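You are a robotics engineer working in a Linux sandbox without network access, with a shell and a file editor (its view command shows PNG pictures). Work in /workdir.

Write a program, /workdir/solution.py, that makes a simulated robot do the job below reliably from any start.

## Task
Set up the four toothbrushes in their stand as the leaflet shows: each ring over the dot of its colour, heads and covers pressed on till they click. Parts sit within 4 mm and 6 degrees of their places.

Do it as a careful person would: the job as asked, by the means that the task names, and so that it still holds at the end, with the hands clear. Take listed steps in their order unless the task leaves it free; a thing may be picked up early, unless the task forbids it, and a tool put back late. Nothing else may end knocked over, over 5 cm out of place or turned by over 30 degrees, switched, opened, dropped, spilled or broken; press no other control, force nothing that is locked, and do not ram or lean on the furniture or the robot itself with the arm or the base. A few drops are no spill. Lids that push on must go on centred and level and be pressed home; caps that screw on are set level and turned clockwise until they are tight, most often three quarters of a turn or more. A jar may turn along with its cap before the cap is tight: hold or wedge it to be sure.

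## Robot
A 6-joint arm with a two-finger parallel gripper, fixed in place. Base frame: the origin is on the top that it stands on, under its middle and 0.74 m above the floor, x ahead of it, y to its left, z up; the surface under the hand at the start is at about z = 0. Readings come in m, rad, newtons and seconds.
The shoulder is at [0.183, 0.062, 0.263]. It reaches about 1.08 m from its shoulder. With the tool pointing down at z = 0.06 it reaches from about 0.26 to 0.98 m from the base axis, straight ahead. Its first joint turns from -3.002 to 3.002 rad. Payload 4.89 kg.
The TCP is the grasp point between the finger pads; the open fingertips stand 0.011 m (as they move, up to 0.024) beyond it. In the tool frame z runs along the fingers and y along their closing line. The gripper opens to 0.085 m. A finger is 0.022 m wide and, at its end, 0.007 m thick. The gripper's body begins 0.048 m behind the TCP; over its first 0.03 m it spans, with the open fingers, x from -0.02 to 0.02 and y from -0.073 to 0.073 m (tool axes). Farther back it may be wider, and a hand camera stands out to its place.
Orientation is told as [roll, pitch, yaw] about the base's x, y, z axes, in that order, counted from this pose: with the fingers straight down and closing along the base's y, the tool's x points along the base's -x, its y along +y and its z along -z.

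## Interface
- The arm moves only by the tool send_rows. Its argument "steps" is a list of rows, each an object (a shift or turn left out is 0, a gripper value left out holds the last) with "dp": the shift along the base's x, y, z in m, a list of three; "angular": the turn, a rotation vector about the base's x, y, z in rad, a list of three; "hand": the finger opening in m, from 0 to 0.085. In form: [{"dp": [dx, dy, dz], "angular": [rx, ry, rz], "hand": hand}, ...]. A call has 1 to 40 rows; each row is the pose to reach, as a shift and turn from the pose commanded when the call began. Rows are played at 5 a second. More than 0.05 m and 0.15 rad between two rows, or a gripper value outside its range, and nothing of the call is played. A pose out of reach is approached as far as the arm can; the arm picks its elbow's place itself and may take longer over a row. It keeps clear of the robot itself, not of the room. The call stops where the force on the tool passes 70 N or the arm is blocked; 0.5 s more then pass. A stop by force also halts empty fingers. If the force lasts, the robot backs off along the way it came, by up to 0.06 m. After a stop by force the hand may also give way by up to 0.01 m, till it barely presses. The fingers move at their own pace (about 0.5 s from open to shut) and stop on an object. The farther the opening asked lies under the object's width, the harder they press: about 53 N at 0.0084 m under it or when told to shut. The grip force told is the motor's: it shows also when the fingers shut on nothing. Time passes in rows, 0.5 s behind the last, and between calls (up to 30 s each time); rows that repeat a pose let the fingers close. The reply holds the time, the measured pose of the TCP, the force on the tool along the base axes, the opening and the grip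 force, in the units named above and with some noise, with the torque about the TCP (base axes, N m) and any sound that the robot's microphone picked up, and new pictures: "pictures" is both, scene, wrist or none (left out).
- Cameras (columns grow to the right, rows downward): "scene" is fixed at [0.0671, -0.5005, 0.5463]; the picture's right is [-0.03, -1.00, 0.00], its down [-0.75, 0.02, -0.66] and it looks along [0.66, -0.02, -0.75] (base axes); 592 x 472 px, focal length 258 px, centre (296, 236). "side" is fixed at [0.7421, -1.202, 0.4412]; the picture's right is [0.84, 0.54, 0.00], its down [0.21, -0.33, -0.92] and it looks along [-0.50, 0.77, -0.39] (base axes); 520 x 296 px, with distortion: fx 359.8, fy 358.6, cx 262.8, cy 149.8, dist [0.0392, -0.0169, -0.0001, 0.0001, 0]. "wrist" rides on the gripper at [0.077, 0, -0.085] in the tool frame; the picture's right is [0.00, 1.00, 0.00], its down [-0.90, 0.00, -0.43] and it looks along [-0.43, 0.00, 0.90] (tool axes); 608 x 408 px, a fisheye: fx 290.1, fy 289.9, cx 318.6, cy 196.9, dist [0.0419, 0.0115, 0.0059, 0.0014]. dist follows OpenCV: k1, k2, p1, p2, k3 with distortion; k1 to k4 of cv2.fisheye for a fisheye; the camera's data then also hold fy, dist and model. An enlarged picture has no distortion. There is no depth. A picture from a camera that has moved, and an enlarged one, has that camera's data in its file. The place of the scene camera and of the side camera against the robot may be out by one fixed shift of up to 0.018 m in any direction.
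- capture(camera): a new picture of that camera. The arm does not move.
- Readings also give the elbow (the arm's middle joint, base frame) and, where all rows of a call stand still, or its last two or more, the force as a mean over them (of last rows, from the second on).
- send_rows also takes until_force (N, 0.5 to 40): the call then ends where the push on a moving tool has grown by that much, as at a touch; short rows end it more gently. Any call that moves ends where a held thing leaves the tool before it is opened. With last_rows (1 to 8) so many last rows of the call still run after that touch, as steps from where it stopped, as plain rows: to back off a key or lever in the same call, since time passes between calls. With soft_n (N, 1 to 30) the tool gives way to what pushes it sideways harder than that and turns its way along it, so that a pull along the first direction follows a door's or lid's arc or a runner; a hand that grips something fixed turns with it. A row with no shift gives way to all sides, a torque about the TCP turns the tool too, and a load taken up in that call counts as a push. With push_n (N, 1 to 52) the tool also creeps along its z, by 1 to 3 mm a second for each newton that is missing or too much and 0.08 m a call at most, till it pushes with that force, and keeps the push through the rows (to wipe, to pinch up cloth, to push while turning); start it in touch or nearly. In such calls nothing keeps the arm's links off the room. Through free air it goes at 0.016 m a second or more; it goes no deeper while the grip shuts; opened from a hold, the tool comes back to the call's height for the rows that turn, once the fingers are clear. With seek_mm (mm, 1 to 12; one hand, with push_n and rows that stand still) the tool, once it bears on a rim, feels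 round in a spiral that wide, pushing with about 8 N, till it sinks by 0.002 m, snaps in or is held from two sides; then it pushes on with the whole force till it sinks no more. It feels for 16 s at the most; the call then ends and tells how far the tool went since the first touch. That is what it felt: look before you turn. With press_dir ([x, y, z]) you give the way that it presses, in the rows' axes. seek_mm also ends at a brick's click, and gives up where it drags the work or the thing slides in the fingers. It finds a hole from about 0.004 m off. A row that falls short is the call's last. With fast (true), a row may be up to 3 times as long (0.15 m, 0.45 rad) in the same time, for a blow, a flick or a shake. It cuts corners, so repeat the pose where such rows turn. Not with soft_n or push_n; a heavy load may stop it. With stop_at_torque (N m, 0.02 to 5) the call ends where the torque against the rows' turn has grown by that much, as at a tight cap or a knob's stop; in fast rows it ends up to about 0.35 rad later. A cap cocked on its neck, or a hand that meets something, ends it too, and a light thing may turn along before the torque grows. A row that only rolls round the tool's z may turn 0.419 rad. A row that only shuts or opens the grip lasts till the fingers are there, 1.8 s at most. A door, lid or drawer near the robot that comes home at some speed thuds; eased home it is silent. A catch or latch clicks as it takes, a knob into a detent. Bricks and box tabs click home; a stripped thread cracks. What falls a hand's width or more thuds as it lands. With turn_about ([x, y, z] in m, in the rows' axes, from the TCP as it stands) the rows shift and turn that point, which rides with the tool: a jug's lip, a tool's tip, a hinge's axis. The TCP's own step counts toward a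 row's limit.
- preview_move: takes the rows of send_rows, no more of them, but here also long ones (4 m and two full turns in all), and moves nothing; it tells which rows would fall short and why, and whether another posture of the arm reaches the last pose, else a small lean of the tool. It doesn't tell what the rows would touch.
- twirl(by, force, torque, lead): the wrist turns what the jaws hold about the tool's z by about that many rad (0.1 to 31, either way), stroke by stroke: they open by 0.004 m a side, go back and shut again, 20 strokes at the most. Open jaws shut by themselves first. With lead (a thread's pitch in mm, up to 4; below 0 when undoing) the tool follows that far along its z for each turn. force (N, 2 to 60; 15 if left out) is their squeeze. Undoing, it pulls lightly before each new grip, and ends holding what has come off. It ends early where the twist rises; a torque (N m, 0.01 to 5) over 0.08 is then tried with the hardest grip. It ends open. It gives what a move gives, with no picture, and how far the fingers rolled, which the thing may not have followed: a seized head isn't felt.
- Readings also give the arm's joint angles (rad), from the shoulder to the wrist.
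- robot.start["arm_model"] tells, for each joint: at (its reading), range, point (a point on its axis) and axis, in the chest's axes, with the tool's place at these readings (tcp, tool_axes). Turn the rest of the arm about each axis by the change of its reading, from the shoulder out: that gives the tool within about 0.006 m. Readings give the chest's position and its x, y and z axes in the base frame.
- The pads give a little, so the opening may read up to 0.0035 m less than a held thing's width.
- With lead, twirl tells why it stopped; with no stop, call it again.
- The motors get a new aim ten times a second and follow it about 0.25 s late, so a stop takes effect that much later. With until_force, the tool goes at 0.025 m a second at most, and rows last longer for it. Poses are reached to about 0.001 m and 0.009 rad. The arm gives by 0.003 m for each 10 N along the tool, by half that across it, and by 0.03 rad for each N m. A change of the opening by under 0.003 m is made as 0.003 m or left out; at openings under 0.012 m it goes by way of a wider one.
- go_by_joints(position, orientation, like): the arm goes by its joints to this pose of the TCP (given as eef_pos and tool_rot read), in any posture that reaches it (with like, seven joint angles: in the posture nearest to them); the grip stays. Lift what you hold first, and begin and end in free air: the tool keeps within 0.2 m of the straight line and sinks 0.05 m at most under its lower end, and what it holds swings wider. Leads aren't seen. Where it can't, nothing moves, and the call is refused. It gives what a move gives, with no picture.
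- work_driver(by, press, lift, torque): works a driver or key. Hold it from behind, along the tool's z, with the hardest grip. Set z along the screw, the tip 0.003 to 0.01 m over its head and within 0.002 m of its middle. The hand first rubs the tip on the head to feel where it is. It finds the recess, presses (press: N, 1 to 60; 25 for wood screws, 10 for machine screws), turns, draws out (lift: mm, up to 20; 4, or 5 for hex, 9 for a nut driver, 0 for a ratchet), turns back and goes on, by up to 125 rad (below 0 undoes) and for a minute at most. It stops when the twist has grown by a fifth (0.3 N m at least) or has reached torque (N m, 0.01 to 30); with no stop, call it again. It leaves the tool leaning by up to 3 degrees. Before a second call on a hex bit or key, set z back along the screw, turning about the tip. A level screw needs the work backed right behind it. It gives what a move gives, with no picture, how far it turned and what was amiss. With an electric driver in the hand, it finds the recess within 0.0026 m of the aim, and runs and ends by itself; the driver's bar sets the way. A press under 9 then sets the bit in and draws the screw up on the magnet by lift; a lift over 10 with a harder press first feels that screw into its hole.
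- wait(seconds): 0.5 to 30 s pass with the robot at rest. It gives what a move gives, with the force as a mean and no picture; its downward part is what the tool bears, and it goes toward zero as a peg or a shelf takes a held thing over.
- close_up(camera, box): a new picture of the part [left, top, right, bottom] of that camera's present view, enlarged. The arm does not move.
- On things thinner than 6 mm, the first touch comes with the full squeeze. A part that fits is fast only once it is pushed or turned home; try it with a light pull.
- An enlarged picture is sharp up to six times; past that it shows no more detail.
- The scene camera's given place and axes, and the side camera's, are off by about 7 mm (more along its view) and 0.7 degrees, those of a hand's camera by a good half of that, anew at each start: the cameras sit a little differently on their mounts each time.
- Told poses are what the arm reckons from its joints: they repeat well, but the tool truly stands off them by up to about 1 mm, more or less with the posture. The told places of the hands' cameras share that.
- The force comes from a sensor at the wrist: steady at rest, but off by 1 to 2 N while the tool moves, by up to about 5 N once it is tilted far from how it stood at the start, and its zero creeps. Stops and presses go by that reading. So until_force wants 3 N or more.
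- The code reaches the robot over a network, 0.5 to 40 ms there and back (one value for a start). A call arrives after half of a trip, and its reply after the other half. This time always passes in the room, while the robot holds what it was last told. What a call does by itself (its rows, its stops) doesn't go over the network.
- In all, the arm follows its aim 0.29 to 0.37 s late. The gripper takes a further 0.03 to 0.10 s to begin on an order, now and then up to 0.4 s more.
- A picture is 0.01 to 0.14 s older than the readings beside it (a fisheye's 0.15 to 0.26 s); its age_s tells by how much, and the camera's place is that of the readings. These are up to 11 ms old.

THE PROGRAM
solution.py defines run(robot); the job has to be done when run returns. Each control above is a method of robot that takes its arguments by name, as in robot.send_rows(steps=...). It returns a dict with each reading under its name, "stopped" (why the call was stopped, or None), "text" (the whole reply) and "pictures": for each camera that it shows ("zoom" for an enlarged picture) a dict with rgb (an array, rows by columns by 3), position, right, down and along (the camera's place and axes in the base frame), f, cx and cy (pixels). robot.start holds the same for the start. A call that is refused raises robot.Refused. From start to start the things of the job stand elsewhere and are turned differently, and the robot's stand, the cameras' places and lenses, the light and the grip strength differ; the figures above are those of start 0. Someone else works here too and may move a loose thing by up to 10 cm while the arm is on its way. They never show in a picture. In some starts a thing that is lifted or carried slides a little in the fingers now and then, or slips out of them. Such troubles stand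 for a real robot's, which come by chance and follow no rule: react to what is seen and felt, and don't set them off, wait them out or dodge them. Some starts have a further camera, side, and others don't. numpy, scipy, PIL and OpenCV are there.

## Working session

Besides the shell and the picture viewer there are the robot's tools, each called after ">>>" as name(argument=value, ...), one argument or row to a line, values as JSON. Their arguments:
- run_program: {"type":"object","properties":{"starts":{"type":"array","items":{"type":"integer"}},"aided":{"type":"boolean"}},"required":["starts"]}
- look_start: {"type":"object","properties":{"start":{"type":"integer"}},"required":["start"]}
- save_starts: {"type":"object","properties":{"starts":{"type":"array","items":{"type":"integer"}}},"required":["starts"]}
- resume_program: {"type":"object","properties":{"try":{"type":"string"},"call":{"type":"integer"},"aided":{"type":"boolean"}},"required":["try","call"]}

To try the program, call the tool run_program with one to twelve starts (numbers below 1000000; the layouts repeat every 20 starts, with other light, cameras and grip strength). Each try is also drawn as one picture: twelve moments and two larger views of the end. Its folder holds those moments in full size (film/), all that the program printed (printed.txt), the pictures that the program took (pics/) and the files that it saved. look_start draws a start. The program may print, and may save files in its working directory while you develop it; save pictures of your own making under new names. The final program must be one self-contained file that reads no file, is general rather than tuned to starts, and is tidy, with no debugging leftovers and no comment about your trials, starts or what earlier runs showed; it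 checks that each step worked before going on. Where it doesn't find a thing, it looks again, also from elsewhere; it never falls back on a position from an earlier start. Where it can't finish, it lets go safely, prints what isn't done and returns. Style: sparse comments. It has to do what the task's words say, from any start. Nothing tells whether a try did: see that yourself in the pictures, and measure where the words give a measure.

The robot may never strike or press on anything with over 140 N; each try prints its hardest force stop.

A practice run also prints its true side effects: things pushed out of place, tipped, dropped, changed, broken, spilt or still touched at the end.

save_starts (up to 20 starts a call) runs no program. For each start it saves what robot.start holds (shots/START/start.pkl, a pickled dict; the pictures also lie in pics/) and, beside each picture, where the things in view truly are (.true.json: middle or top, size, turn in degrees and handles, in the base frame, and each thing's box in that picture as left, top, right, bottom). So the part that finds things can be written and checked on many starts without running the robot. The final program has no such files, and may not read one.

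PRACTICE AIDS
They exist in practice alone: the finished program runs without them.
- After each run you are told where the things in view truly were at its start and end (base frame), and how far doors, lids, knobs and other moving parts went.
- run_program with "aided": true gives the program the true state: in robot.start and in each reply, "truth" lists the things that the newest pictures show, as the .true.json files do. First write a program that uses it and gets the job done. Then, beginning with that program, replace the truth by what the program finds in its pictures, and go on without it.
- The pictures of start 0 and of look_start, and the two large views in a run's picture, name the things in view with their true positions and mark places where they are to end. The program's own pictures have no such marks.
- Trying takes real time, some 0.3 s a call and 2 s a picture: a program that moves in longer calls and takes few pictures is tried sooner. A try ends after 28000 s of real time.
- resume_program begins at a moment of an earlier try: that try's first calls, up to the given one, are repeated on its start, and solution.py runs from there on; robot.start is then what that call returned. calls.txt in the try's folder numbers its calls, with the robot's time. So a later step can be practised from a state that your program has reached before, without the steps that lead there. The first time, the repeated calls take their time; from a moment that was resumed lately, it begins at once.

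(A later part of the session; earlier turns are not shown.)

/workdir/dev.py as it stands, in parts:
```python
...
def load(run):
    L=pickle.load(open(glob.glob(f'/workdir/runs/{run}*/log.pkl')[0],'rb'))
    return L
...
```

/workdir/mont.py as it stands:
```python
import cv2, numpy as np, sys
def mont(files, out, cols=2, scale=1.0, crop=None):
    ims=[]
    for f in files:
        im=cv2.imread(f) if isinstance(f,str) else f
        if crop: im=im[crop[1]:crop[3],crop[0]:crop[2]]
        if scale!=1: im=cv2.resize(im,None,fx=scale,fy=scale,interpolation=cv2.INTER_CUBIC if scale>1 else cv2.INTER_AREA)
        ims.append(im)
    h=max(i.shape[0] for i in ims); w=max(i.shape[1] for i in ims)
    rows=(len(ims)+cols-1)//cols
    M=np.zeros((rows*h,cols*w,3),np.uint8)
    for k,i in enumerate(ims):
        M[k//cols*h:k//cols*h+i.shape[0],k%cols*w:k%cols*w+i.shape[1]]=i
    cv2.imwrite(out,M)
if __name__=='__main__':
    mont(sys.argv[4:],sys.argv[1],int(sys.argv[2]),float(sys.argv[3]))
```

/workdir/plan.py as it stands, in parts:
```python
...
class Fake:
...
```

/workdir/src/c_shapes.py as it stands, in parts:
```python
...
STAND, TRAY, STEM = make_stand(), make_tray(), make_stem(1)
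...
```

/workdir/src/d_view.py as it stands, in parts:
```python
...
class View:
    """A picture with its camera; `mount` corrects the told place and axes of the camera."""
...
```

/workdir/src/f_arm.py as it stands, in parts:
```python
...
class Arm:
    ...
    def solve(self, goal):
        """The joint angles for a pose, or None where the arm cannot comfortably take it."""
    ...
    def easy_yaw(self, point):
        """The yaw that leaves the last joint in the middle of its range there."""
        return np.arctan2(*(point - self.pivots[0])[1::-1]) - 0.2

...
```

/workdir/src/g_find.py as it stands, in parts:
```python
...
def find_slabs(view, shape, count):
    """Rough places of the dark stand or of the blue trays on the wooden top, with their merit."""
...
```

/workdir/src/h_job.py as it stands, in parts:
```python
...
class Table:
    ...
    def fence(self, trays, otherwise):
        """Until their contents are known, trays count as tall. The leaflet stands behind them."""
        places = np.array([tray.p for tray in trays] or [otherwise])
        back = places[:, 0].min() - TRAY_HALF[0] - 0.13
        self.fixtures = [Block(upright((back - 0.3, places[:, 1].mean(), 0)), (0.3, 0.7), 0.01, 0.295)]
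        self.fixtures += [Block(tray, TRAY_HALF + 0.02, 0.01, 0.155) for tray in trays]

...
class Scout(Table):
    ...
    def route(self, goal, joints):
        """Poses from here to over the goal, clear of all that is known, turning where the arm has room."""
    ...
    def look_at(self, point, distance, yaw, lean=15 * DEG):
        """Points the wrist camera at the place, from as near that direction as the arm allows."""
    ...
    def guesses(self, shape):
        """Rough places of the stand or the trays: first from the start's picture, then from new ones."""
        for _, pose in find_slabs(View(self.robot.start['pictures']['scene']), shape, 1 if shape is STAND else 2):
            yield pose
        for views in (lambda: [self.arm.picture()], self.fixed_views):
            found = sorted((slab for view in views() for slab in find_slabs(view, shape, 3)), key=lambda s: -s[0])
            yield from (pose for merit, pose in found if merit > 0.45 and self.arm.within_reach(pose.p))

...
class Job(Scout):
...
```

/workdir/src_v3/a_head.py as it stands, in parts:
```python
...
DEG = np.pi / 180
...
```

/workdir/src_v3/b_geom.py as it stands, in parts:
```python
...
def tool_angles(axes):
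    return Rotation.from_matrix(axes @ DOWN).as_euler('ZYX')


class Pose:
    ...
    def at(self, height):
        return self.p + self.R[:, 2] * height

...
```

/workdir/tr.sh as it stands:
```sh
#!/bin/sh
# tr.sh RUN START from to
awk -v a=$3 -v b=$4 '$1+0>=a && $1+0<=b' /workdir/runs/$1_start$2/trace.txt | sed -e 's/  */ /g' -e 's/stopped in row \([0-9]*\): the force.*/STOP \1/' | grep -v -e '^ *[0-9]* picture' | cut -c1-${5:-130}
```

>>> run_program(
  starts=[40,41,42,43,44,45,46,47,48,49,50,51],
  aided=true,
)

```text
start 40: the program ran to its end; ended at 548 s after 362 calls; force stops 0; side effects: none; picture: runs/034_start40/film.png
truly, at the start (base frame, m): toothbrush stand middle [0.351, -0.481, 0.018], turned -157.0 degrees; toothbrush handle middle [0.247, -0.88, 0.078], turned 90.0 degrees; blue marker ring middle [0.409, -0.815, 0.004], turned 111.0 degrees; toothbrush handle middle [0.247, -0.82, 0.078], turned 90.0 degrees; pink marker ring middle [0.323, -0.88, 0.008], turned 90.0 degrees; toothbrush handle middle [0.247, -0.76, 0.078], turned 90.0 degrees; green marker ring middle [0.323, -0.7, 0.008], turned 90.0 degrees; toothbrush handle middle [0.247, -0.7, 0.078], turned 90.0 degrees; orange marker ring middle [0.348, -0.815, 0.008], turned -17.0 degrees; sonic brush head middle [0.324, -0.3, 0.037], turned 90.0 degrees; travel cover middle [0.247, -0.3, 0.047], turned 90.0 degrees; sonic brush head middle [0.324, -0.24, 0.037], turned 90.0 degrees; travel cover middle [0.247, -0.24, 0.047], turned 90.0 degrees; sonic brush head middle [0.324, -0.18, 0.037], turned 90.0 degrees; travel cover middle [0.247, -0.18, 0.047], turned 90.0 degrees; sonic brush head middle [0.324, -0.12, 0.037], turned 90.0 degrees
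truly, at the end (base frame, m): toothbrush stand middle [0.351, -0.481, 0.018], turned -157.0 degrees; toothbrush handle middle [0.269, -0.515, 0.082], turned -158.0 degrees; blue marker ring middle [0.435, -0.447, 0.13], turned -138.0 degrees; toothbrush handle middle [0.324, -0.493, 0.082], turned -157.0 degrees; pink marker ring middle [0.38, -0.469, 0.13], turned -120.0 degrees; toothbrush handle middle [0.38, -0.469, 0.082], turned -157.0 degrees; green marker ring middle [0.324, -0.493, 0.13], turned -158.0 degrees; toothbrush handle middle [0.434, -0.447, 0.082], turned -158.0 degrees; orange marker ring middle [0.268, -0.515, 0.13], turned 64.0 degrees; sonic brush head middle [0.434, -0.446, 0.168], turned -159.0 degrees; travel cover middle [0.434, -0.447, 0.163], turned 120.0 degrees; sonic brush head middle [0.38, -0.469, 0.168], turned -158.0 degrees; travel cover middle [0.38, -0.469, 0.163], turned 112.0 degrees; sonic brush head middle [0.324, -0.492, 0.168], turned -158.0 degrees; travel cover middle [0.324, -0.493, 0.163], turned -96.0 degrees; sonic brush head middle [0.268, -0.514, 0.168], turned -158.0 degrees
real 884 s, cpu 30 s, pictures 86

start 41: the program ran to its end; ended at 46 s after 45 calls; force stops 0; side effects: none; picture: runs/034_start41/film.png
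truly, at the start (base frame, m): toothbrush stand middle [0.238, -0.542, 0.018], turned 73.0 degrees; toothbrush handle middle [0.197, -0.93, 0.078], turned 90.0 degrees; blue marker ring middle [0.243, -0.785, 0.008], turned -2.0 degrees; toothbrush handle middle [0.197, -0.87, 0.078], turned 90.0 degrees; pink marker ring middle [0.273, -0.93, 0.008], turned 90.0 degrees; toothbrush handle middle [0.197, -0.81, 0.078], turned 90.0 degrees; green marker ring middle [0.273, -0.75, 0.008], turned 90.0 degrees; toothbrush handle middle [0.197, -0.75, 0.078], turned 90.0 degrees; orange marker ring middle [0.339, -0.781, 0.004], turned -108.0 degrees; sonic brush head middle [0.268, -0.352, 0.037], turned 84.0 degrees; travel cover middle [0.191, -0.343, 0.047], turned 84.0 degrees; sonic brush head middle [0.274, -0.292, 0.037], turned 84.0 degrees; travel cover middle [0.198, -0.284, 0.047], turned 84.0 degrees; sonic brush head middle [0.281, -0.232, 0.037], turned 84.0 degrees; travel cover middle [0.204, -0.224, 0.047], turned 84.0 degrees; sonic brush head middle [0.287, -0.173, 0.037], turned 84.0 degrees
truly, at the end (base frame, m): toothbrush stand middle [0.238, -0.542, 0.018], turned 73.0 degrees; toothbrush handle middle [0.197, -0.93, 0.078], turned 90.0 degrees; blue marker ring middle [0.243, -0.785, 0.008], turned -2.0 degrees; toothbrush handle middle [0.197, -0.87, 0.078], turned 90.0 degrees; pink marker ring middle [0.273, -0.93, 0.008], turned 90.0 degrees; toothbrush handle middle [0.197, -0.81, 0.078], turned 90.0 degrees; green marker ring middle [0.273, -0.75, 0.008], turned 90.0 degrees; toothbrush handle middle [0.197, -0.75, 0.078], turned 90.0 degrees; orange marker ring middle [0.339, -0.781, 0.004], turned -108.0 degrees; sonic brush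 head middle [0.268, -0.352, 0.037], turned 84.0 degrees; travel cover middle [0.191, -0.343, 0.047], turned 84.0 degrees; sonic brush head middle [0.274, -0.292, 0.037], turned 84.0 degrees; travel cover middle [0.198, -0.284, 0.047], turned 84.0 degrees; sonic brush head middle [0.281, -0.232, 0.037], turned 84.0 degrees; travel cover middle [0.204, -0.224, 0.047], turned 84.0 degrees; sonic brush head middle [0.287, -0.173, 0.037], turned 84.0 degrees
The job is not finished: the arm could not get there.
The handle of the blue brush is not done: it was not put on.
The ring of the blue brush is not done: it was not put on.
The head of the blue brush is not done: it was not put on.
The cover of the blue brush is not done: it was not put on.
The handle of the pink brush is not done: it was not put on.
The ring of the pink brush is not done: it was not put on.
The head of the pink brush is not done: it was not put on.
The cover of the pink brush is not done: it was not put on.
The handle of the green brush is not done: it was not put on.
The ring of the green brush is not done: it was not put on.
The head of the green brush is not done: it was not put on.
The cover of the green brush is not done: it was not put on.
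The handle of the orange brush is not done: it was not put on.
The ring of the orange brush is not done: it was not put on.
The head of the orange brush is not done: it was not put on.
The cover of the orange brush is not done: it was not put on.
real 80 s, cpu 13 s, pictures 10

start 42: the program ran to its end; ended at 651 s after 377 calls; force stops 0; side effects: none; picture: runs/034_start42/film.png
truly, at the start (base frame, m): toothbrush stand middle [0.328, -0.578, 0.018], turned -4.0 degrees; toothbrush handle middle [0.297, -0.88, 0.078], turned 90.0 degrees; blue marker ring middle [0.393, -0.742, 0.008], turned 119.0 degrees; toothbrush handle middle [0.297, -0.82, 0.078], turned 90.0 degrees; pink marker ring middle [0.373, -0.88, 0.008], turned 90.0 degrees; toothbrush handle middle [0.297, -0.76, 0.078], turned 90.0 degrees; green marker ring middle [0.373, -0.7, 0.008], turned 90.0 degrees; toothbrush handle middle [0.297, -0.7, 0.078], turned 90.0 degrees; orange marker ring middle [0.373, -0.82, 0.008], turned 90.0 degrees; sonic brush head middle [0.374, -0.3, 0.037], turned 90.0 degrees; travel cover middle [0.297, -0.3, 0.047], turned 90.0 degrees; sonic brush head middle [0.374, -0.24, 0.037], turned 90.0 degrees; travel cover middle [0.297, -0.24, 0.047], turned 90.0 degrees; sonic brush head middle [0.374, -0.18, 0.037], turned 90.0 degrees; travel cover middle [0.297, -0.18, 0.047], turned 90.0 degrees; sonic brush head middle [0.374, -0.12, 0.037], turned 90.0 degrees
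truly, at the end (base frame, m): toothbrush stand middle [0.328, -0.578, 0.018], turned -4.0 degrees; toothbrush handle middle [0.418, -0.585, 0.082], turned -5.0 degrees; blue marker ring middle [0.239, -0.573, 0.13], turned 45.0 degrees; toothbrush handle middle [0.358, -0.58, 0.082], turned -4.0 degrees; pink marker ring middle [0.299, -0.577, 0.13], turned 26.0 degrees; toothbrush handle middle [0.298, -0.577, 0.082], turned -4.0 degrees; green marker ring middle [0.359, -0.58, 0.13], turned -37.0 degrees; toothbrush handle middle [0.239, -0.573, 0.082], turned -5.0 degrees; orange marker ring middle [0.418, -0.585, 0.13], turned -34.0 degrees; sonic brush head middle [0.239, -0.574, 0.168], turned -3.0 degrees; travel cover middle [0.239, -0.573, 0.163], turned -85.0 degrees; sonic brush head middle [0.298, -0.578, 0.168], turned -5.0 degrees; travel cover middle [0.298, -0.577, 0.163], turned -94.0 degrees; sonic brush head middle [0.358, -0.581, 0.168], turned -4.0 degrees; travel cover middle [0.358, -0.58, 0.163], turned -5.0 degrees; sonic brush head middle [0.418, -0.585, 0.168], turned -4.0 degrees
real 972 s, cpu 36 s, pictures 85

start 43: the program ran to its end; ended at 553 s after 365 calls; force stops 0; side effects: none; picture: runs/034_start43/film.png
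truly, at the start (base frame, m): toothbrush stand middle [0.357, -0.539, 0.018], turned 174.0 degrees; toothbrush handle middle [0.31, -0.85, 0.078], turned 97.0 degrees; blue marker ring middle [0.498, -0.742, 0.004], turned 157.0 degrees; toothbrush handle middle [0.302, -0.79, 0.078], turned 97.0 degrees; pink marker ring middle [0.385, -0.84, 0.008], turned 97.0 degrees; toothbrush handle middle [0.295, -0.731, 0.078], turned 97.0 degrees; green marker ring middle [0.363, -0.662, 0.008], turned 97.0 degrees; toothbrush handle middle [0.288, -0.671, 0.078], turned 97.0 degrees; orange marker ring middle [0.461, -0.805, 0.004], turned 15.0 degrees; sonic brush head middle [0.374, -0.3, 0.037], turned 90.0 degrees; travel cover middle [0.297, -0.3, 0.047], turned 90.0 degrees; sonic brush head middle [0.374, -0.24, 0.037], turned 90.0 degrees; travel cover middle [0.297, -0.24, 0.047], turned 90.0 degrees; sonic brush head middle [0.374, -0.18, 0.037], turned 90.0 degrees; travel cover middle [0.297, -0.18, 0.047], turned 90.0 degrees; sonic brush head middle [0.374, -0.12, 0.037], turned 90.0 degrees
truly, at the end (base frame, m): toothbrush stand middle [0.357, -0.539, 0.018], turned 174.0 degrees; toothbrush handle middle [0.268, -0.529, 0.082], turned 174.0 degrees; blue marker ring middle [0.447, -0.548, 0.13], turned -81.0 degrees; toothbrush handle middle [0.328, -0.536, 0.082], turned 173.0 degrees; pink marker ring middle [0.387, -0.543, 0.13], turned -120.0 degrees; toothbrush handle middle [0.387, -0.543, 0.082], turned 175.0 degrees; green marker ring middle [0.328, -0.536, 0.13], turned 87.0 degrees; toothbrush handle middle [0.447, -0.548, 0.082], turned 173.0 degrees; orange marker ring middle [0.268, -0.53, 0.13], turned 68.0 degrees; sonic brush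 head middle [0.447, -0.548, 0.168], turned 171.0 degrees; travel cover middle [0.447, -0.548, 0.163], turned 159.0 degrees; sonic brush head middle [0.387, -0.543, 0.168], turned 173.0 degrees; travel cover middle [0.387, -0.543, 0.163], turned 84.0 degrees; sonic brush head middle [0.328, -0.535, 0.168], turned 171.0 degrees; travel cover middle [0.328, -0.536, 0.163], turned 170.0 degrees; sonic brush head middle [0.268, -0.529, 0.168], turned 174.0 degrees
real 892 s, cpu 32 s, pictures 87

start 44: the program ran to its end; ended at 541 s after 362 calls; force stops 0; side effects: none; picture: runs/034_start44/film.png
truly, at the start (base frame, m): toothbrush stand middle [0.396, -0.557, 0.018], turned 133.0 degrees; toothbrush handle middle [0.297, -0.93, 0.078], turned 90.0 degrees; blue marker ring middle [0.387, -0.869, 0.008], turned 63.0 degrees; toothbrush handle middle [0.297, -0.87, 0.078], turned 90.0 degrees; pink marker ring middle [0.373, -0.93, 0.008], turned 90.0 degrees; toothbrush handle middle [0.297, -0.81, 0.078], turned 90.0 degrees; green marker ring middle [0.373, -0.75, 0.008], turned 90.0 degrees; toothbrush handle middle [0.297, -0.75, 0.078], turned 90.0 degrees; orange marker ring middle [0.432, -0.857, 0.004], turned 3.0 degrees; sonic brush head middle [0.374, -0.35, 0.037], turned 90.0 degrees; travel cover middle [0.297, -0.35, 0.047], turned 90.0 degrees; sonic brush head middle [0.374, -0.29, 0.037], turned 90.0 degrees; travel cover middle [0.297, -0.29, 0.047], turned 90.0 degrees; sonic brush head middle [0.374, -0.23, 0.037], turned 90.0 degrees; travel cover middle [0.297, -0.23, 0.047], turned 90.0 degrees; sonic brush head middle [0.374, -0.17, 0.037], turned 90.0 degrees
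truly, at the end (base frame, m): toothbrush stand middle [0.396, -0.557, 0.018], turned 133.0 degrees; toothbrush handle middle [0.335, -0.492, 0.082], turned 133.0 degrees; blue marker ring middle [0.457, -0.623, 0.13], turned 75.0 degrees; toothbrush handle middle [0.375, -0.534, 0.082], turned 133.0 degrees; pink marker ring middle [0.417, -0.579, 0.13], turned -116.0 degrees; toothbrush handle middle [0.417, -0.579, 0.082], turned 134.0 degrees; green marker ring middle [0.374, -0.534, 0.13], turned 43.0 degrees; toothbrush handle middle [0.457, -0.623, 0.082], turned 132.0 degrees; orange marker ring middle [0.334, -0.492, 0.13], turned 117.0 degrees; sonic brush head middle [0.458, -0.622, 0.168], turned 133.0 degrees; travel cover middle [0.457, -0.623, 0.163], turned 53.0 degrees; sonic brush head middle [0.417, -0.579, 0.168], turned 133.0 degrees; travel cover middle [0.417, -0.579, 0.163], turned 133.0 degrees; sonic brush head middle [0.375, -0.534, 0.168], turned 133.0 degrees; travel cover middle [0.375, -0.534, 0.163], turned 132.0 degrees; sonic brush head middle [0.335, -0.492, 0.168], turned 133.0 degrees
real 852 s, cpu 31 s, pictures 89

start 45: the program ran to its end; ended at 629 s after 395 calls; force stops 0; side effects: none; picture: runs/034_start45/film.png
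truly, at the start (base frame, m): toothbrush stand middle [0.42, -0.538, 0.018], turned 67.0 degrees; toothbrush handle middle [0.294, -0.918, 0.078], turned 90.0 degrees; blue marker ring middle [0.448, -0.86, 0.004], turned -123.0 degrees; toothbrush handle middle [0.294, -0.858, 0.078], turned 90.0 degrees; pink marker ring middle [0.37, -0.918, 0.008], turned 90.0 degrees; toothbrush handle middle [0.294, -0.798, 0.078], turned 90.0 degrees; green marker ring middle [0.37, -0.738, 0.008], turned 90.0 degrees; toothbrush handle middle [0.294, -0.738, 0.078], turned 90.0 degrees; orange marker ring middle [0.448, -0.756, 0.004], turned -2.0 degrees; sonic brush head middle [0.374, -0.35, 0.037], turned 90.0 degrees; travel cover middle [0.297, -0.35, 0.047], turned 90.0 degrees; sonic brush head middle [0.374, -0.29, 0.037], turned 90.0 degrees; travel cover middle [0.297, -0.29, 0.047], turned 90.0 degrees; sonic brush head middle [0.374, -0.23, 0.037], turned 90.0 degrees; travel cover middle [0.297, -0.23, 0.047], turned 90.0 degrees; sonic brush head middle [0.374, -0.17, 0.037], turned 90.0 degrees
truly, at the end (base frame, m): toothbrush stand middle [0.42, -0.538, 0.018], turned 67.0 degrees; toothbrush handle middle [0.455, -0.455, 0.082], turned 67.0 degrees; blue marker ring middle [0.386, -0.621, 0.13], turned -96.0 degrees; toothbrush handle middle [0.432, -0.511, 0.082], turned 66.0 degrees; pink marker ring middle [0.408, -0.566, 0.13], turned -33.0 degrees; toothbrush handle middle [0.408, -0.567, 0.082], turned 66.0 degrees; green marker ring middle [0.432, -0.511, 0.13], turned 37.0 degrees; toothbrush handle middle [0.385, -0.621, 0.082], turned 66.0 degrees; orange marker ring middle [0.455, -0.455, 0.13], turned 16.0 degrees; sonic brush head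 middle [0.386, -0.622, 0.168], turned 67.0 degrees; travel cover middle [0.385, -0.621, 0.163], turned 57.0 degrees; sonic brush head middle [0.409, -0.567, 0.168], turned 67.0 degrees; travel cover middle [0.408, -0.567, 0.163], turned 67.0 degrees; sonic brush head middle [0.433, -0.511, 0.168], turned 66.0 degrees; travel cover middle [0.432, -0.511, 0.163], turned 63.0 degrees; sonic brush head middle [0.456, -0.455, 0.168], turned 67.0 degrees
real 949 s, cpu 33 s, pictures 93

start 46: the program ran to its end; ended at 557 s after 364 calls; force stops 0; side effects: none; picture: runs/034_start46/film.png
truly, at the start (base frame, m): toothbrush stand middle [0.323, -0.565, 0.018], turned 133.0 degrees; toothbrush handle middle [0.297, -0.93, 0.078], turned 90.0 degrees; blue marker ring middle [0.355, -0.801, 0.008], turned 137.0 degrees; toothbrush handle middle [0.297, -0.87, 0.078], turned 90.0 degrees; pink marker ring middle [0.373, -0.93, 0.008], turned 90.0 degrees; toothbrush handle middle [0.297, -0.81, 0.078], turned 90.0 degrees; green marker ring middle [0.373, -0.75, 0.008], turned 90.0 degrees; toothbrush handle middle [0.297, -0.75, 0.078], turned 90.0 degrees; orange marker ring middle [0.451, -0.833, 0.004], turned -3.0 degrees; sonic brush head middle [0.374, -0.35, 0.037], turned 90.0 degrees; travel cover middle [0.297, -0.35, 0.047], turned 90.0 degrees; sonic brush head middle [0.374, -0.29, 0.037], turned 90.0 degrees; travel cover middle [0.297, -0.29, 0.047], turned 90.0 degrees; sonic brush head middle [0.374, -0.23, 0.037], turned 90.0 degrees; travel cover middle [0.297, -0.23, 0.047], turned 90.0 degrees; sonic brush head middle [0.374, -0.17, 0.037], turned 90.0 degrees
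truly, at the end (base frame, m): toothbrush stand middle [0.323, -0.565, 0.018], turned 133.0 degrees; toothbrush handle middle [0.262, -0.5, 0.082], turned 133.0 degrees; blue marker ring middle [0.383, -0.632, 0.13], turned 171.0 degrees; toothbrush handle middle [0.301, -0.543, 0.082], turned 133.0 degrees; pink marker ring middle [0.342, -0.588, 0.13], turned -177.0 degrees; toothbrush handle middle [0.342, -0.588, 0.082], turned 133.0 degrees; green marker ring middle [0.301, -0.543, 0.13], turned 62.0 degrees; toothbrush handle middle [0.383, -0.632, 0.082], turned 132.0 degrees; orange marker ring middle [0.262, -0.5, 0.13], turned 1.0 degrees; sonic brush head middle [0.384, -0.631, 0.168], turned 133.0 degrees; travel cover middle [0.383, -0.632, 0.163], turned 123.0 degrees; sonic brush head middle [0.343, -0.587, 0.168], turned 132.0 degrees; travel cover middle [0.342, -0.588, 0.163], turned 129.0 degrees; sonic brush head middle [0.302, -0.542, 0.168], turned 132.0 degrees; travel cover middle [0.301, -0.543, 0.163], turned 133.0 degrees; sonic brush head middle [0.262, -0.5, 0.168], turned 133.0 degrees
real 866 s, cpu 31 s, pictures 89

start 47: the program ran to its end; ended at 574 s after 362 calls; force stops 0; side effects: none; picture: runs/034_start47/film.png
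truly, at the start (base frame, m): toothbrush stand middle [0.356, -0.527, 0.018], turned 50.0 degrees; toothbrush handle middle [0.297, -0.93, 0.078], turned 90.0 degrees; blue marker ring middle [0.354, -0.869, 0.008], turned -48.0 degrees; toothbrush handle middle [0.297, -0.87, 0.078], turned 90.0 degrees; pink marker ring middle [0.373, -0.93, 0.008], turned 90.0 degrees; toothbrush handle middle [0.297, -0.81, 0.078], turned 90.0 degrees; green marker ring middle [0.373, -0.75, 0.008], turned 90.0 degrees; toothbrush handle middle [0.297, -0.75, 0.078], turned 90.0 degrees; orange marker ring middle [0.445, -0.79, 0.004], turned -145.0 degrees; sonic brush head middle [0.374, -0.35, 0.037], turned 90.0 degrees; travel cover middle [0.297, -0.35, 0.047], turned 90.0 degrees; sonic brush head middle [0.374, -0.29, 0.037], turned 90.0 degrees; travel cover middle [0.297, -0.29, 0.047], turned 90.0 degrees; sonic brush head middle [0.374, -0.23, 0.037], turned 90.0 degrees; travel cover middle [0.297, -0.23, 0.047], turned 90.0 degrees; sonic brush head middle [0.374, -0.17, 0.037], turned 90.0 degrees
truly, at the end (base frame, m): toothbrush stand middle [0.356, -0.527, 0.018], turned 50.0 degrees; toothbrush handle middle [0.414, -0.459, 0.082], turned 50.0 degrees; blue marker ring middle [0.297, -0.596, 0.13], turned -80.0 degrees; toothbrush handle middle [0.375, -0.504, 0.082], turned 48.0 degrees; pink marker ring middle [0.337, -0.549, 0.13], turned 130.0 degrees; toothbrush handle middle [0.337, -0.549, 0.082], turned 48.0 degrees; green marker ring middle [0.375, -0.504, 0.13], turned 70.0 degrees; toothbrush handle middle [0.298, -0.596, 0.082], turned 49.0 degrees; orange marker ring middle [0.414, -0.459, 0.13], turned -166.0 degrees; sonic brush head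 middle [0.298, -0.597, 0.168], turned 50.0 degrees; travel cover middle [0.298, -0.596, 0.163], turned 39.0 degrees; sonic brush head middle [0.338, -0.55, 0.168], turned 49.0 degrees; travel cover middle [0.337, -0.549, 0.163], turned 49.0 degrees; sonic brush head middle [0.376, -0.504, 0.168], turned 50.0 degrees; travel cover middle [0.375, -0.504, 0.163], turned -42.0 degrees; sonic brush head middle [0.415, -0.46, 0.168], turned 50.0 degrees
real 880 s, cpu 30 s, pictures 85

start 48: the program ran to its end; ended at 527 s after 358 calls; force stops 0; side effects: none; picture: runs/034_start48/film.png
truly, at the start (base frame, m): toothbrush stand middle [0.394, -0.482, 0.018], turned 126.0 degrees; toothbrush handle middle [0.297, -0.88, 0.078], turned 90.0 degrees; blue marker ring middle [0.373, -0.76, 0.008], turned 90.0 degrees; toothbrush handle middle [0.297, -0.82, 0.078], turned 90.0 degrees; pink marker ring middle [0.373, -0.88, 0.008], turned 90.0 degrees; toothbrush handle middle [0.297, -0.76, 0.078], turned 90.0 degrees; green marker ring middle [0.373, -0.7, 0.008], turned 90.0 degrees; toothbrush handle middle [0.297, -0.7, 0.078], turned 90.0 degrees; orange marker ring middle [0.457, -0.798, 0.004], turned 159.0 degrees; sonic brush head middle [0.374, -0.3, 0.037], turned 90.0 degrees; travel cover middle [0.297, -0.3, 0.047], turned 90.0 degrees; sonic brush head middle [0.374, -0.24, 0.037], turned 90.0 degrees; travel cover middle [0.297, -0.24, 0.047], turned 90.0 degrees; sonic brush head middle [0.374, -0.18, 0.037], turned 90.0 degrees; travel cover middle [0.297, -0.18, 0.047], turned 90.0 degrees; sonic brush head middle [0.374, -0.12, 0.037], turned 90.0 degrees
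truly, at the end (base frame, m): toothbrush stand middle [0.394, -0.482, 0.018], turned 126.0 degrees; toothbrush handle middle [0.342, -0.409, 0.082], turned 124.0 degrees; blue marker ring middle [0.447, -0.556, 0.13], turned -176.0 degrees; toothbrush handle middle [0.375, -0.458, 0.082], turned 124.0 degrees; pink marker ring middle [0.41, -0.506, 0.13], turned -175.0 degrees; toothbrush handle middle [0.41, -0.507, 0.082], turned 124.0 degrees; green marker ring middle [0.376, -0.458, 0.13], turned 146.0 degrees; toothbrush handle middle [0.447, -0.555, 0.082], turned 124.0 degrees; orange marker ring middle [0.341, -0.408, 0.13], turned -117.0 degrees; sonic brush head middle [0.447, -0.555, 0.168], turned 126.0 degrees; travel cover middle [0.447, -0.555, 0.163], turned 116.0 degrees; sonic brush head middle [0.411, -0.506, 0.168], turned 125.0 degrees; travel cover middle [0.41, -0.507, 0.163], turned 35.0 degrees; sonic brush head middle [0.376, -0.457, 0.168], turned 125.0 degrees; travel cover middle [0.375, -0.458, 0.163], turned 35.0 degrees; sonic brush head middle [0.342, -0.408, 0.168], turned 126.0 degrees
real 833 s, cpu 31 s, pictures 88

start 49: the program ran to its end; ended at 618 s after 364 calls; force stops 0; side effects: none; picture: runs/034_start49/film.png
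truly, at the start (base frame, m): toothbrush stand middle [0.398, -0.478, 0.018], turned -123.0 degrees; toothbrush handle middle [0.297, -0.88, 0.078], turned 90.0 degrees; blue marker ring middle [0.451, -0.74, 0.004], turned -39.0 degrees; toothbrush handle middle [0.297, -0.82, 0.078], turned 90.0 degrees; pink marker ring middle [0.373, -0.88, 0.008], turned 90.0 degrees; toothbrush handle middle [0.297, -0.76, 0.078], turned 90.0 degrees; green marker ring middle [0.373, -0.7, 0.008], turned 90.0 degrees; toothbrush handle middle [0.297, -0.7, 0.078], turned 90.0 degrees; orange marker ring middle [0.457, -0.785, 0.004], turned -166.0 degrees; sonic brush head middle [0.374, -0.3, 0.037], turned 90.0 degrees; travel cover middle [0.297, -0.3, 0.047], turned 90.0 degrees; sonic brush head middle [0.374, -0.24, 0.037], turned 90.0 degrees; travel cover middle [0.297, -0.24, 0.047], turned 90.0 degrees; sonic brush head middle [0.374, -0.18, 0.037], turned 90.0 degrees; travel cover middle [0.297, -0.18, 0.047], turned 90.0 degrees; sonic brush head middle [0.374, -0.12, 0.037], turned 90.0 degrees
truly, at the end (base frame, m): toothbrush stand middle [0.398, -0.478, 0.018], turned -123.0 degrees; toothbrush handle middle [0.349, -0.554, 0.082], turned -124.0 degrees; blue marker ring middle [0.448, -0.403, 0.13], turned 149.0 degrees; toothbrush handle middle [0.382, -0.504, 0.082], turned -123.0 degrees; pink marker ring middle [0.414, -0.454, 0.13], turned -80.0 degrees; toothbrush handle middle [0.414, -0.454, 0.082], turned -122.0 degrees; green marker ring middle [0.382, -0.504, 0.13], turned -177.0 degrees; toothbrush handle middle [0.448, -0.403, 0.082], turned -123.0 degrees; orange marker ring middle [0.349, -0.554, 0.13], turned -19.0 degrees; sonic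 brush head middle [0.448, -0.403, 0.168], turned -123.0 degrees; travel cover middle [0.448, -0.403, 0.163], turned -133.0 degrees; sonic brush head middle [0.413, -0.453, 0.168], turned -123.0 degrees; travel cover middle [0.414, -0.454, 0.163], turned -124.0 degrees; sonic brush head middle [0.381, -0.504, 0.168], turned -123.0 degrees; travel cover middle [0.382, -0.504, 0.163], turned 146.0 degrees; sonic brush head middle [0.348, -0.553, 0.168], turned -124.0 degrees
real 949 s, cpu 30 s, pictures 87

start 50: the program ran to its end; ended at 549 s after 353 calls; force stops 0; side effects: none; picture: runs/034_start50/film.png
truly, at the start (base frame, m): toothbrush stand middle [0.324, -0.51, 0.018], turned 97.0 degrees; toothbrush handle middle [0.297, -0.88, 0.078], turned 90.0 degrees; blue marker ring middle [0.396, -0.755, 0.008], turned 163.0 degrees; toothbrush handle middle [0.297, -0.82, 0.078], turned 90.0 degrees; pink marker ring middle [0.373, -0.88, 0.008], turned 90.0 degrees; toothbrush handle middle [0.297, -0.76, 0.078], turned 90.0 degrees; green marker ring middle [0.373, -0.7, 0.008], turned 90.0 degrees; toothbrush handle middle [0.297, -0.7, 0.078], turned 90.0 degrees; orange marker ring middle [0.373, -0.82, 0.008], turned 90.0 degrees; sonic brush head middle [0.374, -0.3, 0.037], turned 90.0 degrees; travel cover middle [0.297, -0.3, 0.047], turned 90.0 degrees; sonic brush head middle [0.374, -0.24, 0.037], turned 90.0 degrees; travel cover middle [0.297, -0.24, 0.047], turned 90.0 degrees; sonic brush head middle [0.374, -0.18, 0.037], turned 90.0 degrees; travel cover middle [0.297, -0.18, 0.047], turned 90.0 degrees; sonic brush head middle [0.374, -0.12, 0.037], turned 90.0 degrees
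truly, at the end (base frame, m): toothbrush stand middle [0.324, -0.51, 0.018], turned 97.0 degrees; toothbrush handle middle [0.313, -0.42, 0.082], turned 97.0 degrees; blue marker ring middle [0.335, -0.6, 0.13], turned -165.0 degrees; toothbrush handle middle [0.32, -0.481, 0.082], turned 96.0 degrees; pink marker ring middle [0.328, -0.54, 0.13], turned 117.0 degrees; toothbrush handle middle [0.328, -0.54, 0.082], turned 96.0 degrees; green marker ring middle [0.319, -0.481, 0.13], turned 84.0 degrees; toothbrush handle middle [0.335, -0.6, 0.082], turned 97.0 degrees; orange marker ring middle [0.313, -0.42, 0.13], turned 167.0 degrees; sonic brush head middle [0.336, -0.6, 0.168], turned 97.0 degrees; travel cover middle [0.335, -0.6, 0.163], turned 87.0 degrees; sonic brush head middle [0.329, -0.54, 0.168], turned 98.0 degrees; travel cover middle [0.328, -0.54, 0.163], turned 7.0 degrees; sonic brush head middle [0.321, -0.481, 0.168], turned 97.0 degrees; travel cover middle [0.32, -0.481, 0.163], turned 5.0 degrees; sonic brush head middle [0.314, -0.42, 0.168], turned 97.0 degrees
real 854 s, cpu 34 s, pictures 87

start 51: the program ran to its end; ended at 626 s after 384 calls; force stops 0; side effects: none; picture: runs/034_start51/film.png
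truly, at the start (base frame, m): toothbrush stand middle [0.329, -0.568, 0.018], turned 7.0 degrees; toothbrush handle middle [0.281, -0.87, 0.078], turned 83.0 degrees; blue marker ring middle [0.394, -0.78, 0.008], turned -85.0 degrees; toothbrush handle middle [0.289, -0.811, 0.078], turned 83.0 degrees; pink marker ring middle [0.357, -0.88, 0.008], turned 83.0 degrees; toothbrush handle middle [0.297, -0.751, 0.078], turned 83.0 degrees; green marker ring middle [0.38, -0.702, 0.008], turned 83.0 degrees; toothbrush handle middle [0.305, -0.692, 0.078], turned 83.0 degrees; orange marker ring middle [0.387, -0.818, 0.008], turned -2.0 degrees; sonic brush head middle [0.374, -0.3, 0.037], turned 90.0 degrees; travel cover middle [0.297, -0.3, 0.047], turned 90.0 degrees; sonic brush head middle [0.374, -0.24, 0.037], turned 90.0 degrees; travel cover middle [0.297, -0.24, 0.047], turned 90.0 degrees; sonic brush head middle [0.374, -0.18, 0.037], turned 90.0 degrees; travel cover middle [0.297, -0.18, 0.047], turned 90.0 degrees; sonic brush head middle [0.374, -0.12, 0.037], turned 90.0 degrees
truly, at the end (base frame, m): toothbrush stand middle [0.329, -0.568, 0.018], turned 7.0 degrees; toothbrush handle middle [0.418, -0.557, 0.082], turned 6.0 degrees; blue marker ring middle [0.24, -0.578, 0.13], turned 111.0 degrees; toothbrush handle middle [0.359, -0.563, 0.082], turned 7.0 degrees; pink marker ring middle [0.299, -0.57, 0.13], turned 1.0 degrees; toothbrush handle middle [0.299, -0.571, 0.082], turned 7.0 degrees; green marker ring middle [0.359, -0.564, 0.13], turned -46.0 degrees; toothbrush handle middle [0.24, -0.578, 0.082], turned 5.0 degrees; orange marker ring middle [0.418, -0.557, 0.13], turned -54.0 degrees; sonic brush head middle [0.24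, -0.578, 0.168], turned 7.0 degrees; travel cover middle [0.24, -0.578, 0.163], turned -4.0 degrees; sonic brush head middle [0.299, -0.571, 0.168], turned 6.0 degrees; travel cover middle [0.299, -0.571, 0.163], turned -84.0 degrees; sonic brush head middle [0.359, -0.564, 0.168], turned 6.0 degrees; travel cover middle [0.359, -0.564, 0.163], turned -92.0 degrees; sonic brush head middle [0.418, -0.557, 0.168], turned 7.0 degrees
real 941 s, cpu 29 s, pictures 86
```

```bash
cd /workdir; ./tr.sh 034 41 0 50 150; python3 summ.py 034 | cut -c1-130
```

```text
 0 > work
 0 > survey
 0 > find_stand
 1 . 22 rows [-185. -753.4 316.7] F [ 0.2 -0.2 -0.3] w 85.3 
 2 . 19 rows [-185.1 -753.5 316.6] F [ 0.2 -0.3 -0.1] w 85.3 
 3 . 19 rows [-185.1 -753.4 316.7] F [ 0.2 -0.2 -0.4] w 85.3 
 4 fit stand [ 233.4 -544.1 -2. ] yaw -17.8 tilt 0.5 share 0.44 | err [-4.7 -2.1 -2. ] yaw -0.8 (tilt 0)
 4 fit stand [-273.8 -612.3 4.6] yaw 0.3 tilt 0.2 share 0.21 | err [-511.8 -70.2 4.6] yaw 17.3 (tilt 0)
 6 . 25 rows [-184.9 -753.4 317.7] F [ 0.2 0. -0.1] w 85.3 
 7 . 25 rows [-184.9 -753.4 317.6] F [ 0.3 0. -0.3] w 85.3 
 8 . 25 rows [-184.9 -753.4 317.6] F [ 0.4 0. -0.1] w 85.3 
 9 fit stand [-274. -612.4 5.3] yaw 0.3 tilt 0.3 share 0.21 | err [-512. -70.3 5.3] yaw 17.3 (tilt 0)
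 9 fit stand [-273.3 -612.3 5.2] yaw -0.3 tilt 0.3 share 0.21 | err [-511.4 -70.3 5.2] yaw 16.7 (tilt 0)
 10 . 31 rows [-184.9 -753.4 317.6] F [0.4 0.3 0. ] w 85.3 
 11 . 31 rows [-184.9 -753.4 317.6] F [0.3 0.1 0.1] w 85.3 
 12 . 31 rows [-184.9 -753.4 317.6] F [ 0.2 0. -0.1] w 85.3 
 13 fit stand [ 101.4 -993.1 -16. ] yaw 52.4 tilt 0.1 share 0.16 | err [-136.6 -451.1 -16. ] yaw 69.4 (tilt 0)
 13 fit stand [-273.4 -612.5 5.5] yaw -0.2 tilt 0.2 share 0.21 | err [-511.4 -70.5 5.5] yaw 16.8 (tilt 0)
 14 . 19 rows [-184.9 -753.4 317.6] F [ 0.2 0.1 -0.1] w 85.3 
 15 . 19 rows [-184.9 -753.4 317.6] F [0.2 0.1 0. ] w 85.3 
 16 . 19 rows [-184.9 -753.4 317.6] F [ 0.1 -0.1 0. ] w 85.3 
 17 fit stand [ 259.2 -548. -13. ] yaw -25.3 tilt 0.4 share 0.22 | err [ 21.3 -6.1 -13. ] yaw -8.3 (tilt 0)
 17 fit stand [-273.5 -612.5 5.1] yaw -0.4 tilt 0.0 share 0.20 | err [-511.5 -70.5 5.1] yaw 16.6 (tilt 0)
 20 . 19 rows [-184.9 -753.4 317.6] F [ 0.3 0. -0.2] w 85.3 
 21 . 19 rows [-184.9 -753.4 317.6] F [ 0.2 0.1 -0.2] w 85.3 
 22 . 19 rows [-184.9 -753.4 317.6] F [ 0.3 0. -0.3] w 85.3 
 23 fit stand [ 239.6 -542.2 -5.9] yaw -17.7 tilt 0.2 share 0.51 | err [ 1.5 -0.2 -5.9] yaw -0.7 (tilt 0)
 23 fit stand [-273.4 -612.5 5.2] yaw -0.2 tilt 0.2 share 0.22 | err [-511.5 -70.5 5.2] yaw 16.8 (tilt 0)
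 23 > calibrate
 24 . 19 rows [-184.9 -753.4 317.6] F [ 0.1 0.2 -0.4] w 85.3 
 25 . 19 rows [-184.9 -753.4 317.6] F [ 0.3 -0.1 0. ] w 85.3 
 26 . 6 rows [-184.9 -753.4 317.6] F [ 0.3 -0.1 0. ] w 85.3 
 27 . 19 rows [-184.9 -753.4 317.6] F [ 0.2 0. -0.2] w 85.3 
 27 ! Trouble('the arm could not get there')
 27 > find_stand
 28 . 19 rows [-184.9 -753.4 317.6] F [ 0.3 0.3 -0.4] w 85.3 
 29 . 19 rows [-184.9 -753.4 317.6] F [ 0.1 -0.1 0.2] w 85.3 
 30 . 6 rows [-184.9 -753.4 317.6] F [0.2 0.2 0. ] w 85.3 
 31 . 19 rows [-184.9 -753.4 317.6] F [ 0.1 0. -0.1] w 85.3 
 32 fit stand [ 239.4 -542.5 -5.7] yaw -17.9 tilt 0.7 share 0.53 | err [ 1.2 -0.4 -5.7] yaw -0.9 (tilt 0)
 32 fit stand [-273.4 -612.5 5.2] yaw -0.3 tilt 0.1 share 0.20 | err [-511.5 -70.5 5.2] yaw 16.7 (tilt 0)
 32 > calibrate
 33 . 19 rows [-184.9 -753.4 317.6] F [ 0.2 0.2 -0.3] w 85.3 
 34 . 19 rows [-184.9 -753.4 317.6] F [ 0.4 -0.1 0. ] w 85.3 
 35 . 6 rows [-184.9 -753.4 317.6] F [ 0.1 0. -0.5] w 85.3 
 36 . 19 rows [-184.9 -753.4 317.6] F [ 0.3 0.2 -0.2] w 85.3 
 36 ! Trouble('the arm could not get there')
 36 > find_stand
 37 . 19 rows [-184.9 -753.4 317.6] F [ 0.3 0.1 -0.1] w 85.3 
 38 . 19 rows [-184.9 -753.4 317.6] F [0.1 0.1 0. ] w 85.3 
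 39 . 6 rows [-184.9 -753.4 317.6] F [ 0.2 0.1 -0.3] w 85.3 
 40 . 19 rows [-184.9 -753.4 317.6] F [ 0.2 0.2 -0.2] w 85.3 
 41 fit stand [ 240. -542.1 -6.3] yaw -17.7 tilt 0.5 share 0.55 | err [ 1.9 -0. -6.3] yaw -0.7 (tilt 0)
 41 fit stand [-273.4 -616.2 4.4] yaw -0.1 tilt 0.3 share 0.21 | err [-511.4 -74.2 4.4] yaw 16.9 (tilt 0)
 41 > calibrate
 42 . 19 rows [-184.9 -753.4 317.6] F [ 0.4 -0.1 -0.2] w 85.3 
 43 . 19 rows [-184.9 -753.4 317.6] F [ 0. -0.2 -0.1] w 85.3 
 44 . 6 rows [-184.9 -753.4 317.6] F [ 0.3 0.2 -0.3] w 85.3 
 45 . 19 rows [-184.9 -753.4 317.6] F [0.3 0.1 0. ] w 85.3 
 45 ! Trouble('the arm could not get there')
 45 ! Trouble('the arm could not get there')
 45 ! Trouble('the arm could not get there')
 45 > give_up
== 034_start40
47 [handle 1] slid 0.0072
== 034_start41
27 [] Trouble('the arm could not get there')
36 [] Trouble('the arm could not get there')
45 [] Trouble('the arm could not get there')
== 034_start42

== 034_start43
79 [handle 3] slid 0.0059
== 034_start44

== 034_start45
30 [handle 0] Dropped('it slipped out of the fingers')
   handle 0: fit_on×2 review×1 search_for×1
== 034_start46
49 [handle 1] slid 0.0046
169 [head 0] slid 0.0032
== 034_start47

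== 034_start48
   handle 2: fit_on×2 twist×2
== 034_start49
81 [handle 3] slid 0.0038
== 034_start50
79 [handle 3] slid 0.0063
== 034_start51
```

```bash
cd /workdir && head -c 1500 runs/034_start41/calls.txt; echo; ls runs/034_start41/pics | head; python3 - <<'EOF'
import pickle,glob
for n in range(20):
    s=pickle.load(open(f'/workdir/shots/{n}/start.pkl','rb')); print(n,s['eef_pos'],s['tool_rot'],s['joint angles'])
print(s['arm_model']['range'])
EOF
for d in runs/03[034]_*; do echo -n "$d "; grep -m1 " rows " $d/trace.txt | cut -c1-70; done | tail -14
```

```text
1 2.2 s send_rows
2 3.1 s send_rows
3 4.0 s send_rows
4 4.1 s capture
5 5.6 s capture
6 6.9 s send_rows
7 7.8 s send_rows
8 8.7 s send_rows
9 8.8 s capture
10 11.5 s send_rows
11 12.4 s send_rows
12 13.3 s send_rows
13 13.4 s capture
14 15.3 s send_rows
15 16.3 s send_rows
16 17.2 s send_rows
17 17.2 s capture
18 18.8 s capture
19 18.8 s capture
20 20.4 s send_rows
21 21.3 s send_rows
22 22.2 s send_rows
23 22.3 s capture
24 24.5 s send_rows
25 25.4 s send_rows
26 26.4 s send_rows
27 27.3 s send_rows
28 28.8 s send_rows
29 29.7 s send_rows
30 30.6 s send_rows
31 31.5 s send_rows
32 31.6 s capture
33 33.7 s send_rows
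34 34.6 s send_rows
35 35.5 s send_rows
36 36.5 s send_rows
37 37.9 s send_rows
38 38.8 s send_rows
39 39.8 s send_rows
40 40.7 s send_rows
41 40.7 s capture
42 43.0 s send_rows
43 43.9 s send_rows
44 44.8 s send_rows
45 45.7 s send_rows

000_scene.json
000_scene.png
000_side.json
000_side.png
000_wrist.json
000_wrist.png
004_wrist.json
004_wrist.png
005_wrist.json
005_wrist.png
0 [0.3759, -0.3269, 0.327] [0.0, -0.002, 0.0] [-1.103, -0.094, 0.0, 1.969, 1.874, 1.569, -1.103]
1 [-0.0772, -0.7722, 0.3394] [0.0, 0.002, 0.002] [-1.918, 0.723, 0.0, 0.85, 1.571, 1.573, -1.92]
2 [0.1179, -0.5268, 0.353] [0.0, 0.0, 0.0] [-1.717, 0.075, 0.0, 1.733, 1.808, 1.571, -1.717]
3 [0.5325, -0.1559, 0.2586] [0.0, 0.0, 0.0] [-0.592, 0.08, 0.0, 1.984, 2.065, 1.571, -0.592]
4 [0.1712, -0.5016, 0.2739] [0.0, 0.0, 0.0] [-1.616, 0.099, 0.0, 1.918, 2.019, 1.571, -1.616]
5 [0.4208, -0.4841, 0.3094] [0.0, 0.002, 0.0] [-1.154, 0.276, 0.0, 1.606, 1.881, 1.573, -1.154]
6 [0.5212, -0.2853, 0.2885] [0.0, -0.002, 0.0] [-0.805, 0.152, 0.0, 1.819, 1.97, 1.569, -0.803]
7 [0.3848, -0.2806, 0.346] [0.0, 0.0, 0.0] [-1.03, -0.173, 0.0, 1.984, 1.812, 1.571, -1.03]
8 [0.2925, -0.3233, 0.3447] [0.0, 0.0, 0.0] [-1.29, -0.255, 0.0, 2.051, 1.796, 1.571, -1.29]
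9 [0.3329, -0.5075, 0.3309] [0.0, 0.0, 0.0] [-1.312, 0.197, 0.0, 1.649, 1.848, 1.571, -1.312]
10 [0.4482, -0.1029, 0.294] [0.0, -0.002, 0.002] [-0.6, -0.206, 0.0, 2.15, 1.946, 1.569, -0.602]
11 [-0.0431, -0.5589, 0.2818] [0.0, 0.0, -0.002] [-1.99, 0.218, 0.0, 1.758, 1.976, 1.571, -1.99]
12 [0.2025, -0.5066, 0.2965] [0.0, 0.0, 0.0] [-1.553, 0.108, 0.0, 1.848, 1.957, 1.571, -1.553]
13 [0.2543, -0.4775, 0.3266] [0.0, 0.0, 0.0] [-1.447, 0.058, 0.0, 1.82, 1.878, 1.571, -1.447]
14 [0.4438, -0.347, 0.2794] [0.0, 0.0, -0.001] [-0.997, 0.103, 0.0, 1.901, 2.004, 1.571, -0.995]
15 [-0.0951, -0.77, 0.2944] [0.0, 0.0, 0.0] [-1.941, 0.731, 0.0, 0.948, 1.681, 1.571, -1.941]
16 [0.536, -0.1778, 0.2835] [0.0, 0.0, 0.0] [-0.625, 0.077, 0.0, 1.918, 1.995, 1.571, -0.625]
17 [0.2773, -0.3433, 0.3207] [0.0, 0.0, 0.0] [-1.342, -0.216, 0.0, 2.086, 1.869, 1.571, -1.342]
18 [0.4169, -0.2586, 0.3308] [0.0, 0.0, 0.0] [-0.935, -0.133, 0.0, 1.991, 1.859, 1.571, -0.935]
19 [0.5203, -0.2973, 0.2654] [0.0, 0.0, 0.0] [-0.82, 0.188, 0.0, 1.84, 2.028, 1.571, -0.82]
[[-2.96706, 2.96706], [-1.65806, 1.95477], [0.0, 0.0], [0.03491, 2.86234], [-1.15192, 4.76475], [-2.96706, 2.96706], [-3.05433, 3.05433]]
runs/033_start3   1     . 15 rows [ 361.1 -584.   254.9] F [ 0.4 -0.2 -0.5] w 85.3  
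runs/033_start4   1     . 14 rows [ 412.  -585.5  254.3] F [-0.3 -0.3  0.2] w 85.2  
runs/034_start40   1     . 15 rows [ 362.6 -532.8  254.8] F [-0.5 -0.2  0.1] w 85.1  
runs/034_start41   1     . 22 rows [-185.  -753.4  316.7] F [ 0.2 -0.2 -0.3] w 85.3  
runs/034_start42   1     . 15 rows [ 330.1 -629.9  254.8] F [ 0.5  0.5 -0.1] w 85.2  
runs/034_start43   1     . 15 rows [ 365.6 -586.8  255.1] F [0.1 0.2 0.3] w 85.2  
runs/034_start44   1     . 14 rows [ 419.6 -597.8  255.6] F [-1.4 -0.4 -1. ] w 85.2  
runs/034_start45   1     . 14 rows [ 430.3 -584.5  254.8] F [-0.5  0.   0. ] w 85.3  
runs/034_start46   1     . 15 rows [ 339.5 -604.8  254.7] F [-0.4  0.4 -0.6] w 85.2  
runs/034_start47   1     . 15 rows [ 351.4 -568.4  254.3] F [ 0.5  0.1 -0.5] w 85.3  
runs/034_start48   1     . 18 rows [ 406.  -521.5  254.9] F [ 0.2 -0.4  0.9] w 85.1  
runs/034_start49   1     . 14 rows [ 399.1 -519.   254.9] F [ 0.3 -0.8 -0.2] w 85.1  
runs/034_start50   1     . 15 rows [ 341.4 -553.4  254.7] F [-0.7  0.1  0. ] w 85.2  
runs/034_start51   1     . 15 rows [ 329.4 -613.2  254.7] F [0.4 0.5 0. ] w 85.3  
```

>>> save_starts(
  starts=[41,21,61,81],
)

```text
shots/41: start.pkl, pics/000_scene.true.json, pics/000_wrist.true.json, pics/000_side.true.json
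shots/21: start.pkl, pics/000_scene.true.json, pics/000_wrist.true.json, pics/000_side.true.json
shots/61: start.pkl, pics/000_scene.true.json, pics/000_wrist.true.json, pics/000_side.true.json
shots/81: start.pkl, pics/000_scene.true.json, pics/000_wrist.true.json, pics/000_side.true.json
```

```bash
cd /workdir && cat > rt.py <<'EOF'
from plan import *
for n in (1,21,41,61,81):
    s=pickle.load(open(f'/workdir/shots/{n}/start.pkl','rb')); print(n,s['eef_pos'],s['tool_rot'],s['joint angles'])
j=Job(Fake(41))
scene=View(j.robot.start['pictures']['scene'])
j.fence([p for _,p in find_slabs(scene,TRAY,2)],j.robot.start['eef_pos'])
for b in j.fixtures: print(b.place.p,b.half,b.top)
def tr(goal):
    for p in j.route(goal,j.arm.solve(goal))[:8]: print(p.p,tool_angles(p.R)/DEG,j.arm.solve(p))
j.travel=tr
g=next(j.guesses(STAND)); j.look_at(g.at(STAND.length),0.32,j.arm.easy_yaw(g.p))
EOF
python3 rt.py; python3 -c "
from mont import mont; import cv2
mont([cv2.imread('/workdir/shots/41/pics/000_%s.png'%c) for c in ('scene','wrist','side')],'/workdir/v/a.png',3)"
```

```text
1 [-0.0772, -0.7722, 0.3394] [0.0, 0.002, 0.002] [-1.918, 0.723, 0.0, 0.85, 1.571, 1.573, -1.92]
21 [0.4692, -0.3466, 0.3558] [0.0, 0.0, 0.0] [-0.955, 0.089, 0.0, 1.71, 1.798, 1.571, -0.955]
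41 [-0.1861, -0.7536, 0.263] [0.0, 0.0, 0.002] [-2.056, 0.766, 0.0, 0.97, 1.738, 1.571, -2.059]
61 [0.2827, -0.3718, 0.2812] [0.0, 0.0, 0.0] [-1.346, -0.105, 0.0, 2.103, 1.998, 1.571, -1.346]
81 [0.479, -0.2693, 0.3539] [0.0, 0.0, -0.002] [-0.845, -0.003, 0.0, 1.812, 1.808, 1.571, -0.843]
[-0.26 -0.56  0.  ] [0.3 0.7] 0.295
[ 0.24 -0.27  0.  ] [0.1  0.14] 0.155
[ 0.25 -0.86  0.  ] [0.1  0.14] 0.155
[-0.19 -0.75  0.32] [0.11 0.   0.  ] [-2.06  0.75  0.86  1.61  1.57 -2.06]
[-0.19 -0.75  0.32] [0.11 0.   0.  ] [-2.06  0.75  0.86  1.61  1.57 -2.06]
[-0.15 -0.74  0.32] [-0.11  0.04  0.  ] [-2.02  0.68  0.98  1.66  1.57 -2.02]
[-0.11 -0.73  0.32] [-1.16  0.23 -0.  ] [-1.98  0.62  1.08  1.7   1.57 -1.96]
[-0.08 -0.71  0.32] [-6.34  1.16  0.  ] [-1.94  0.57  1.17  1.74  1.59 -1.83]
[-0.05 -0.71  0.32] [-12.78   2.31  -0.  ] [-1.9   0.53  1.22  1.75  1.61 -1.67]
[-0.02 -0.7   0.32] [-19.23   3.46   0.  ] [-1.86  0.51  1.26  1.76  1.63 -1.52]
[ 0.01 -0.69  0.32] [-25.67   4.62  -0.  ] [-1.82  0.49  1.28  1.75  1.65 -1.37]
```

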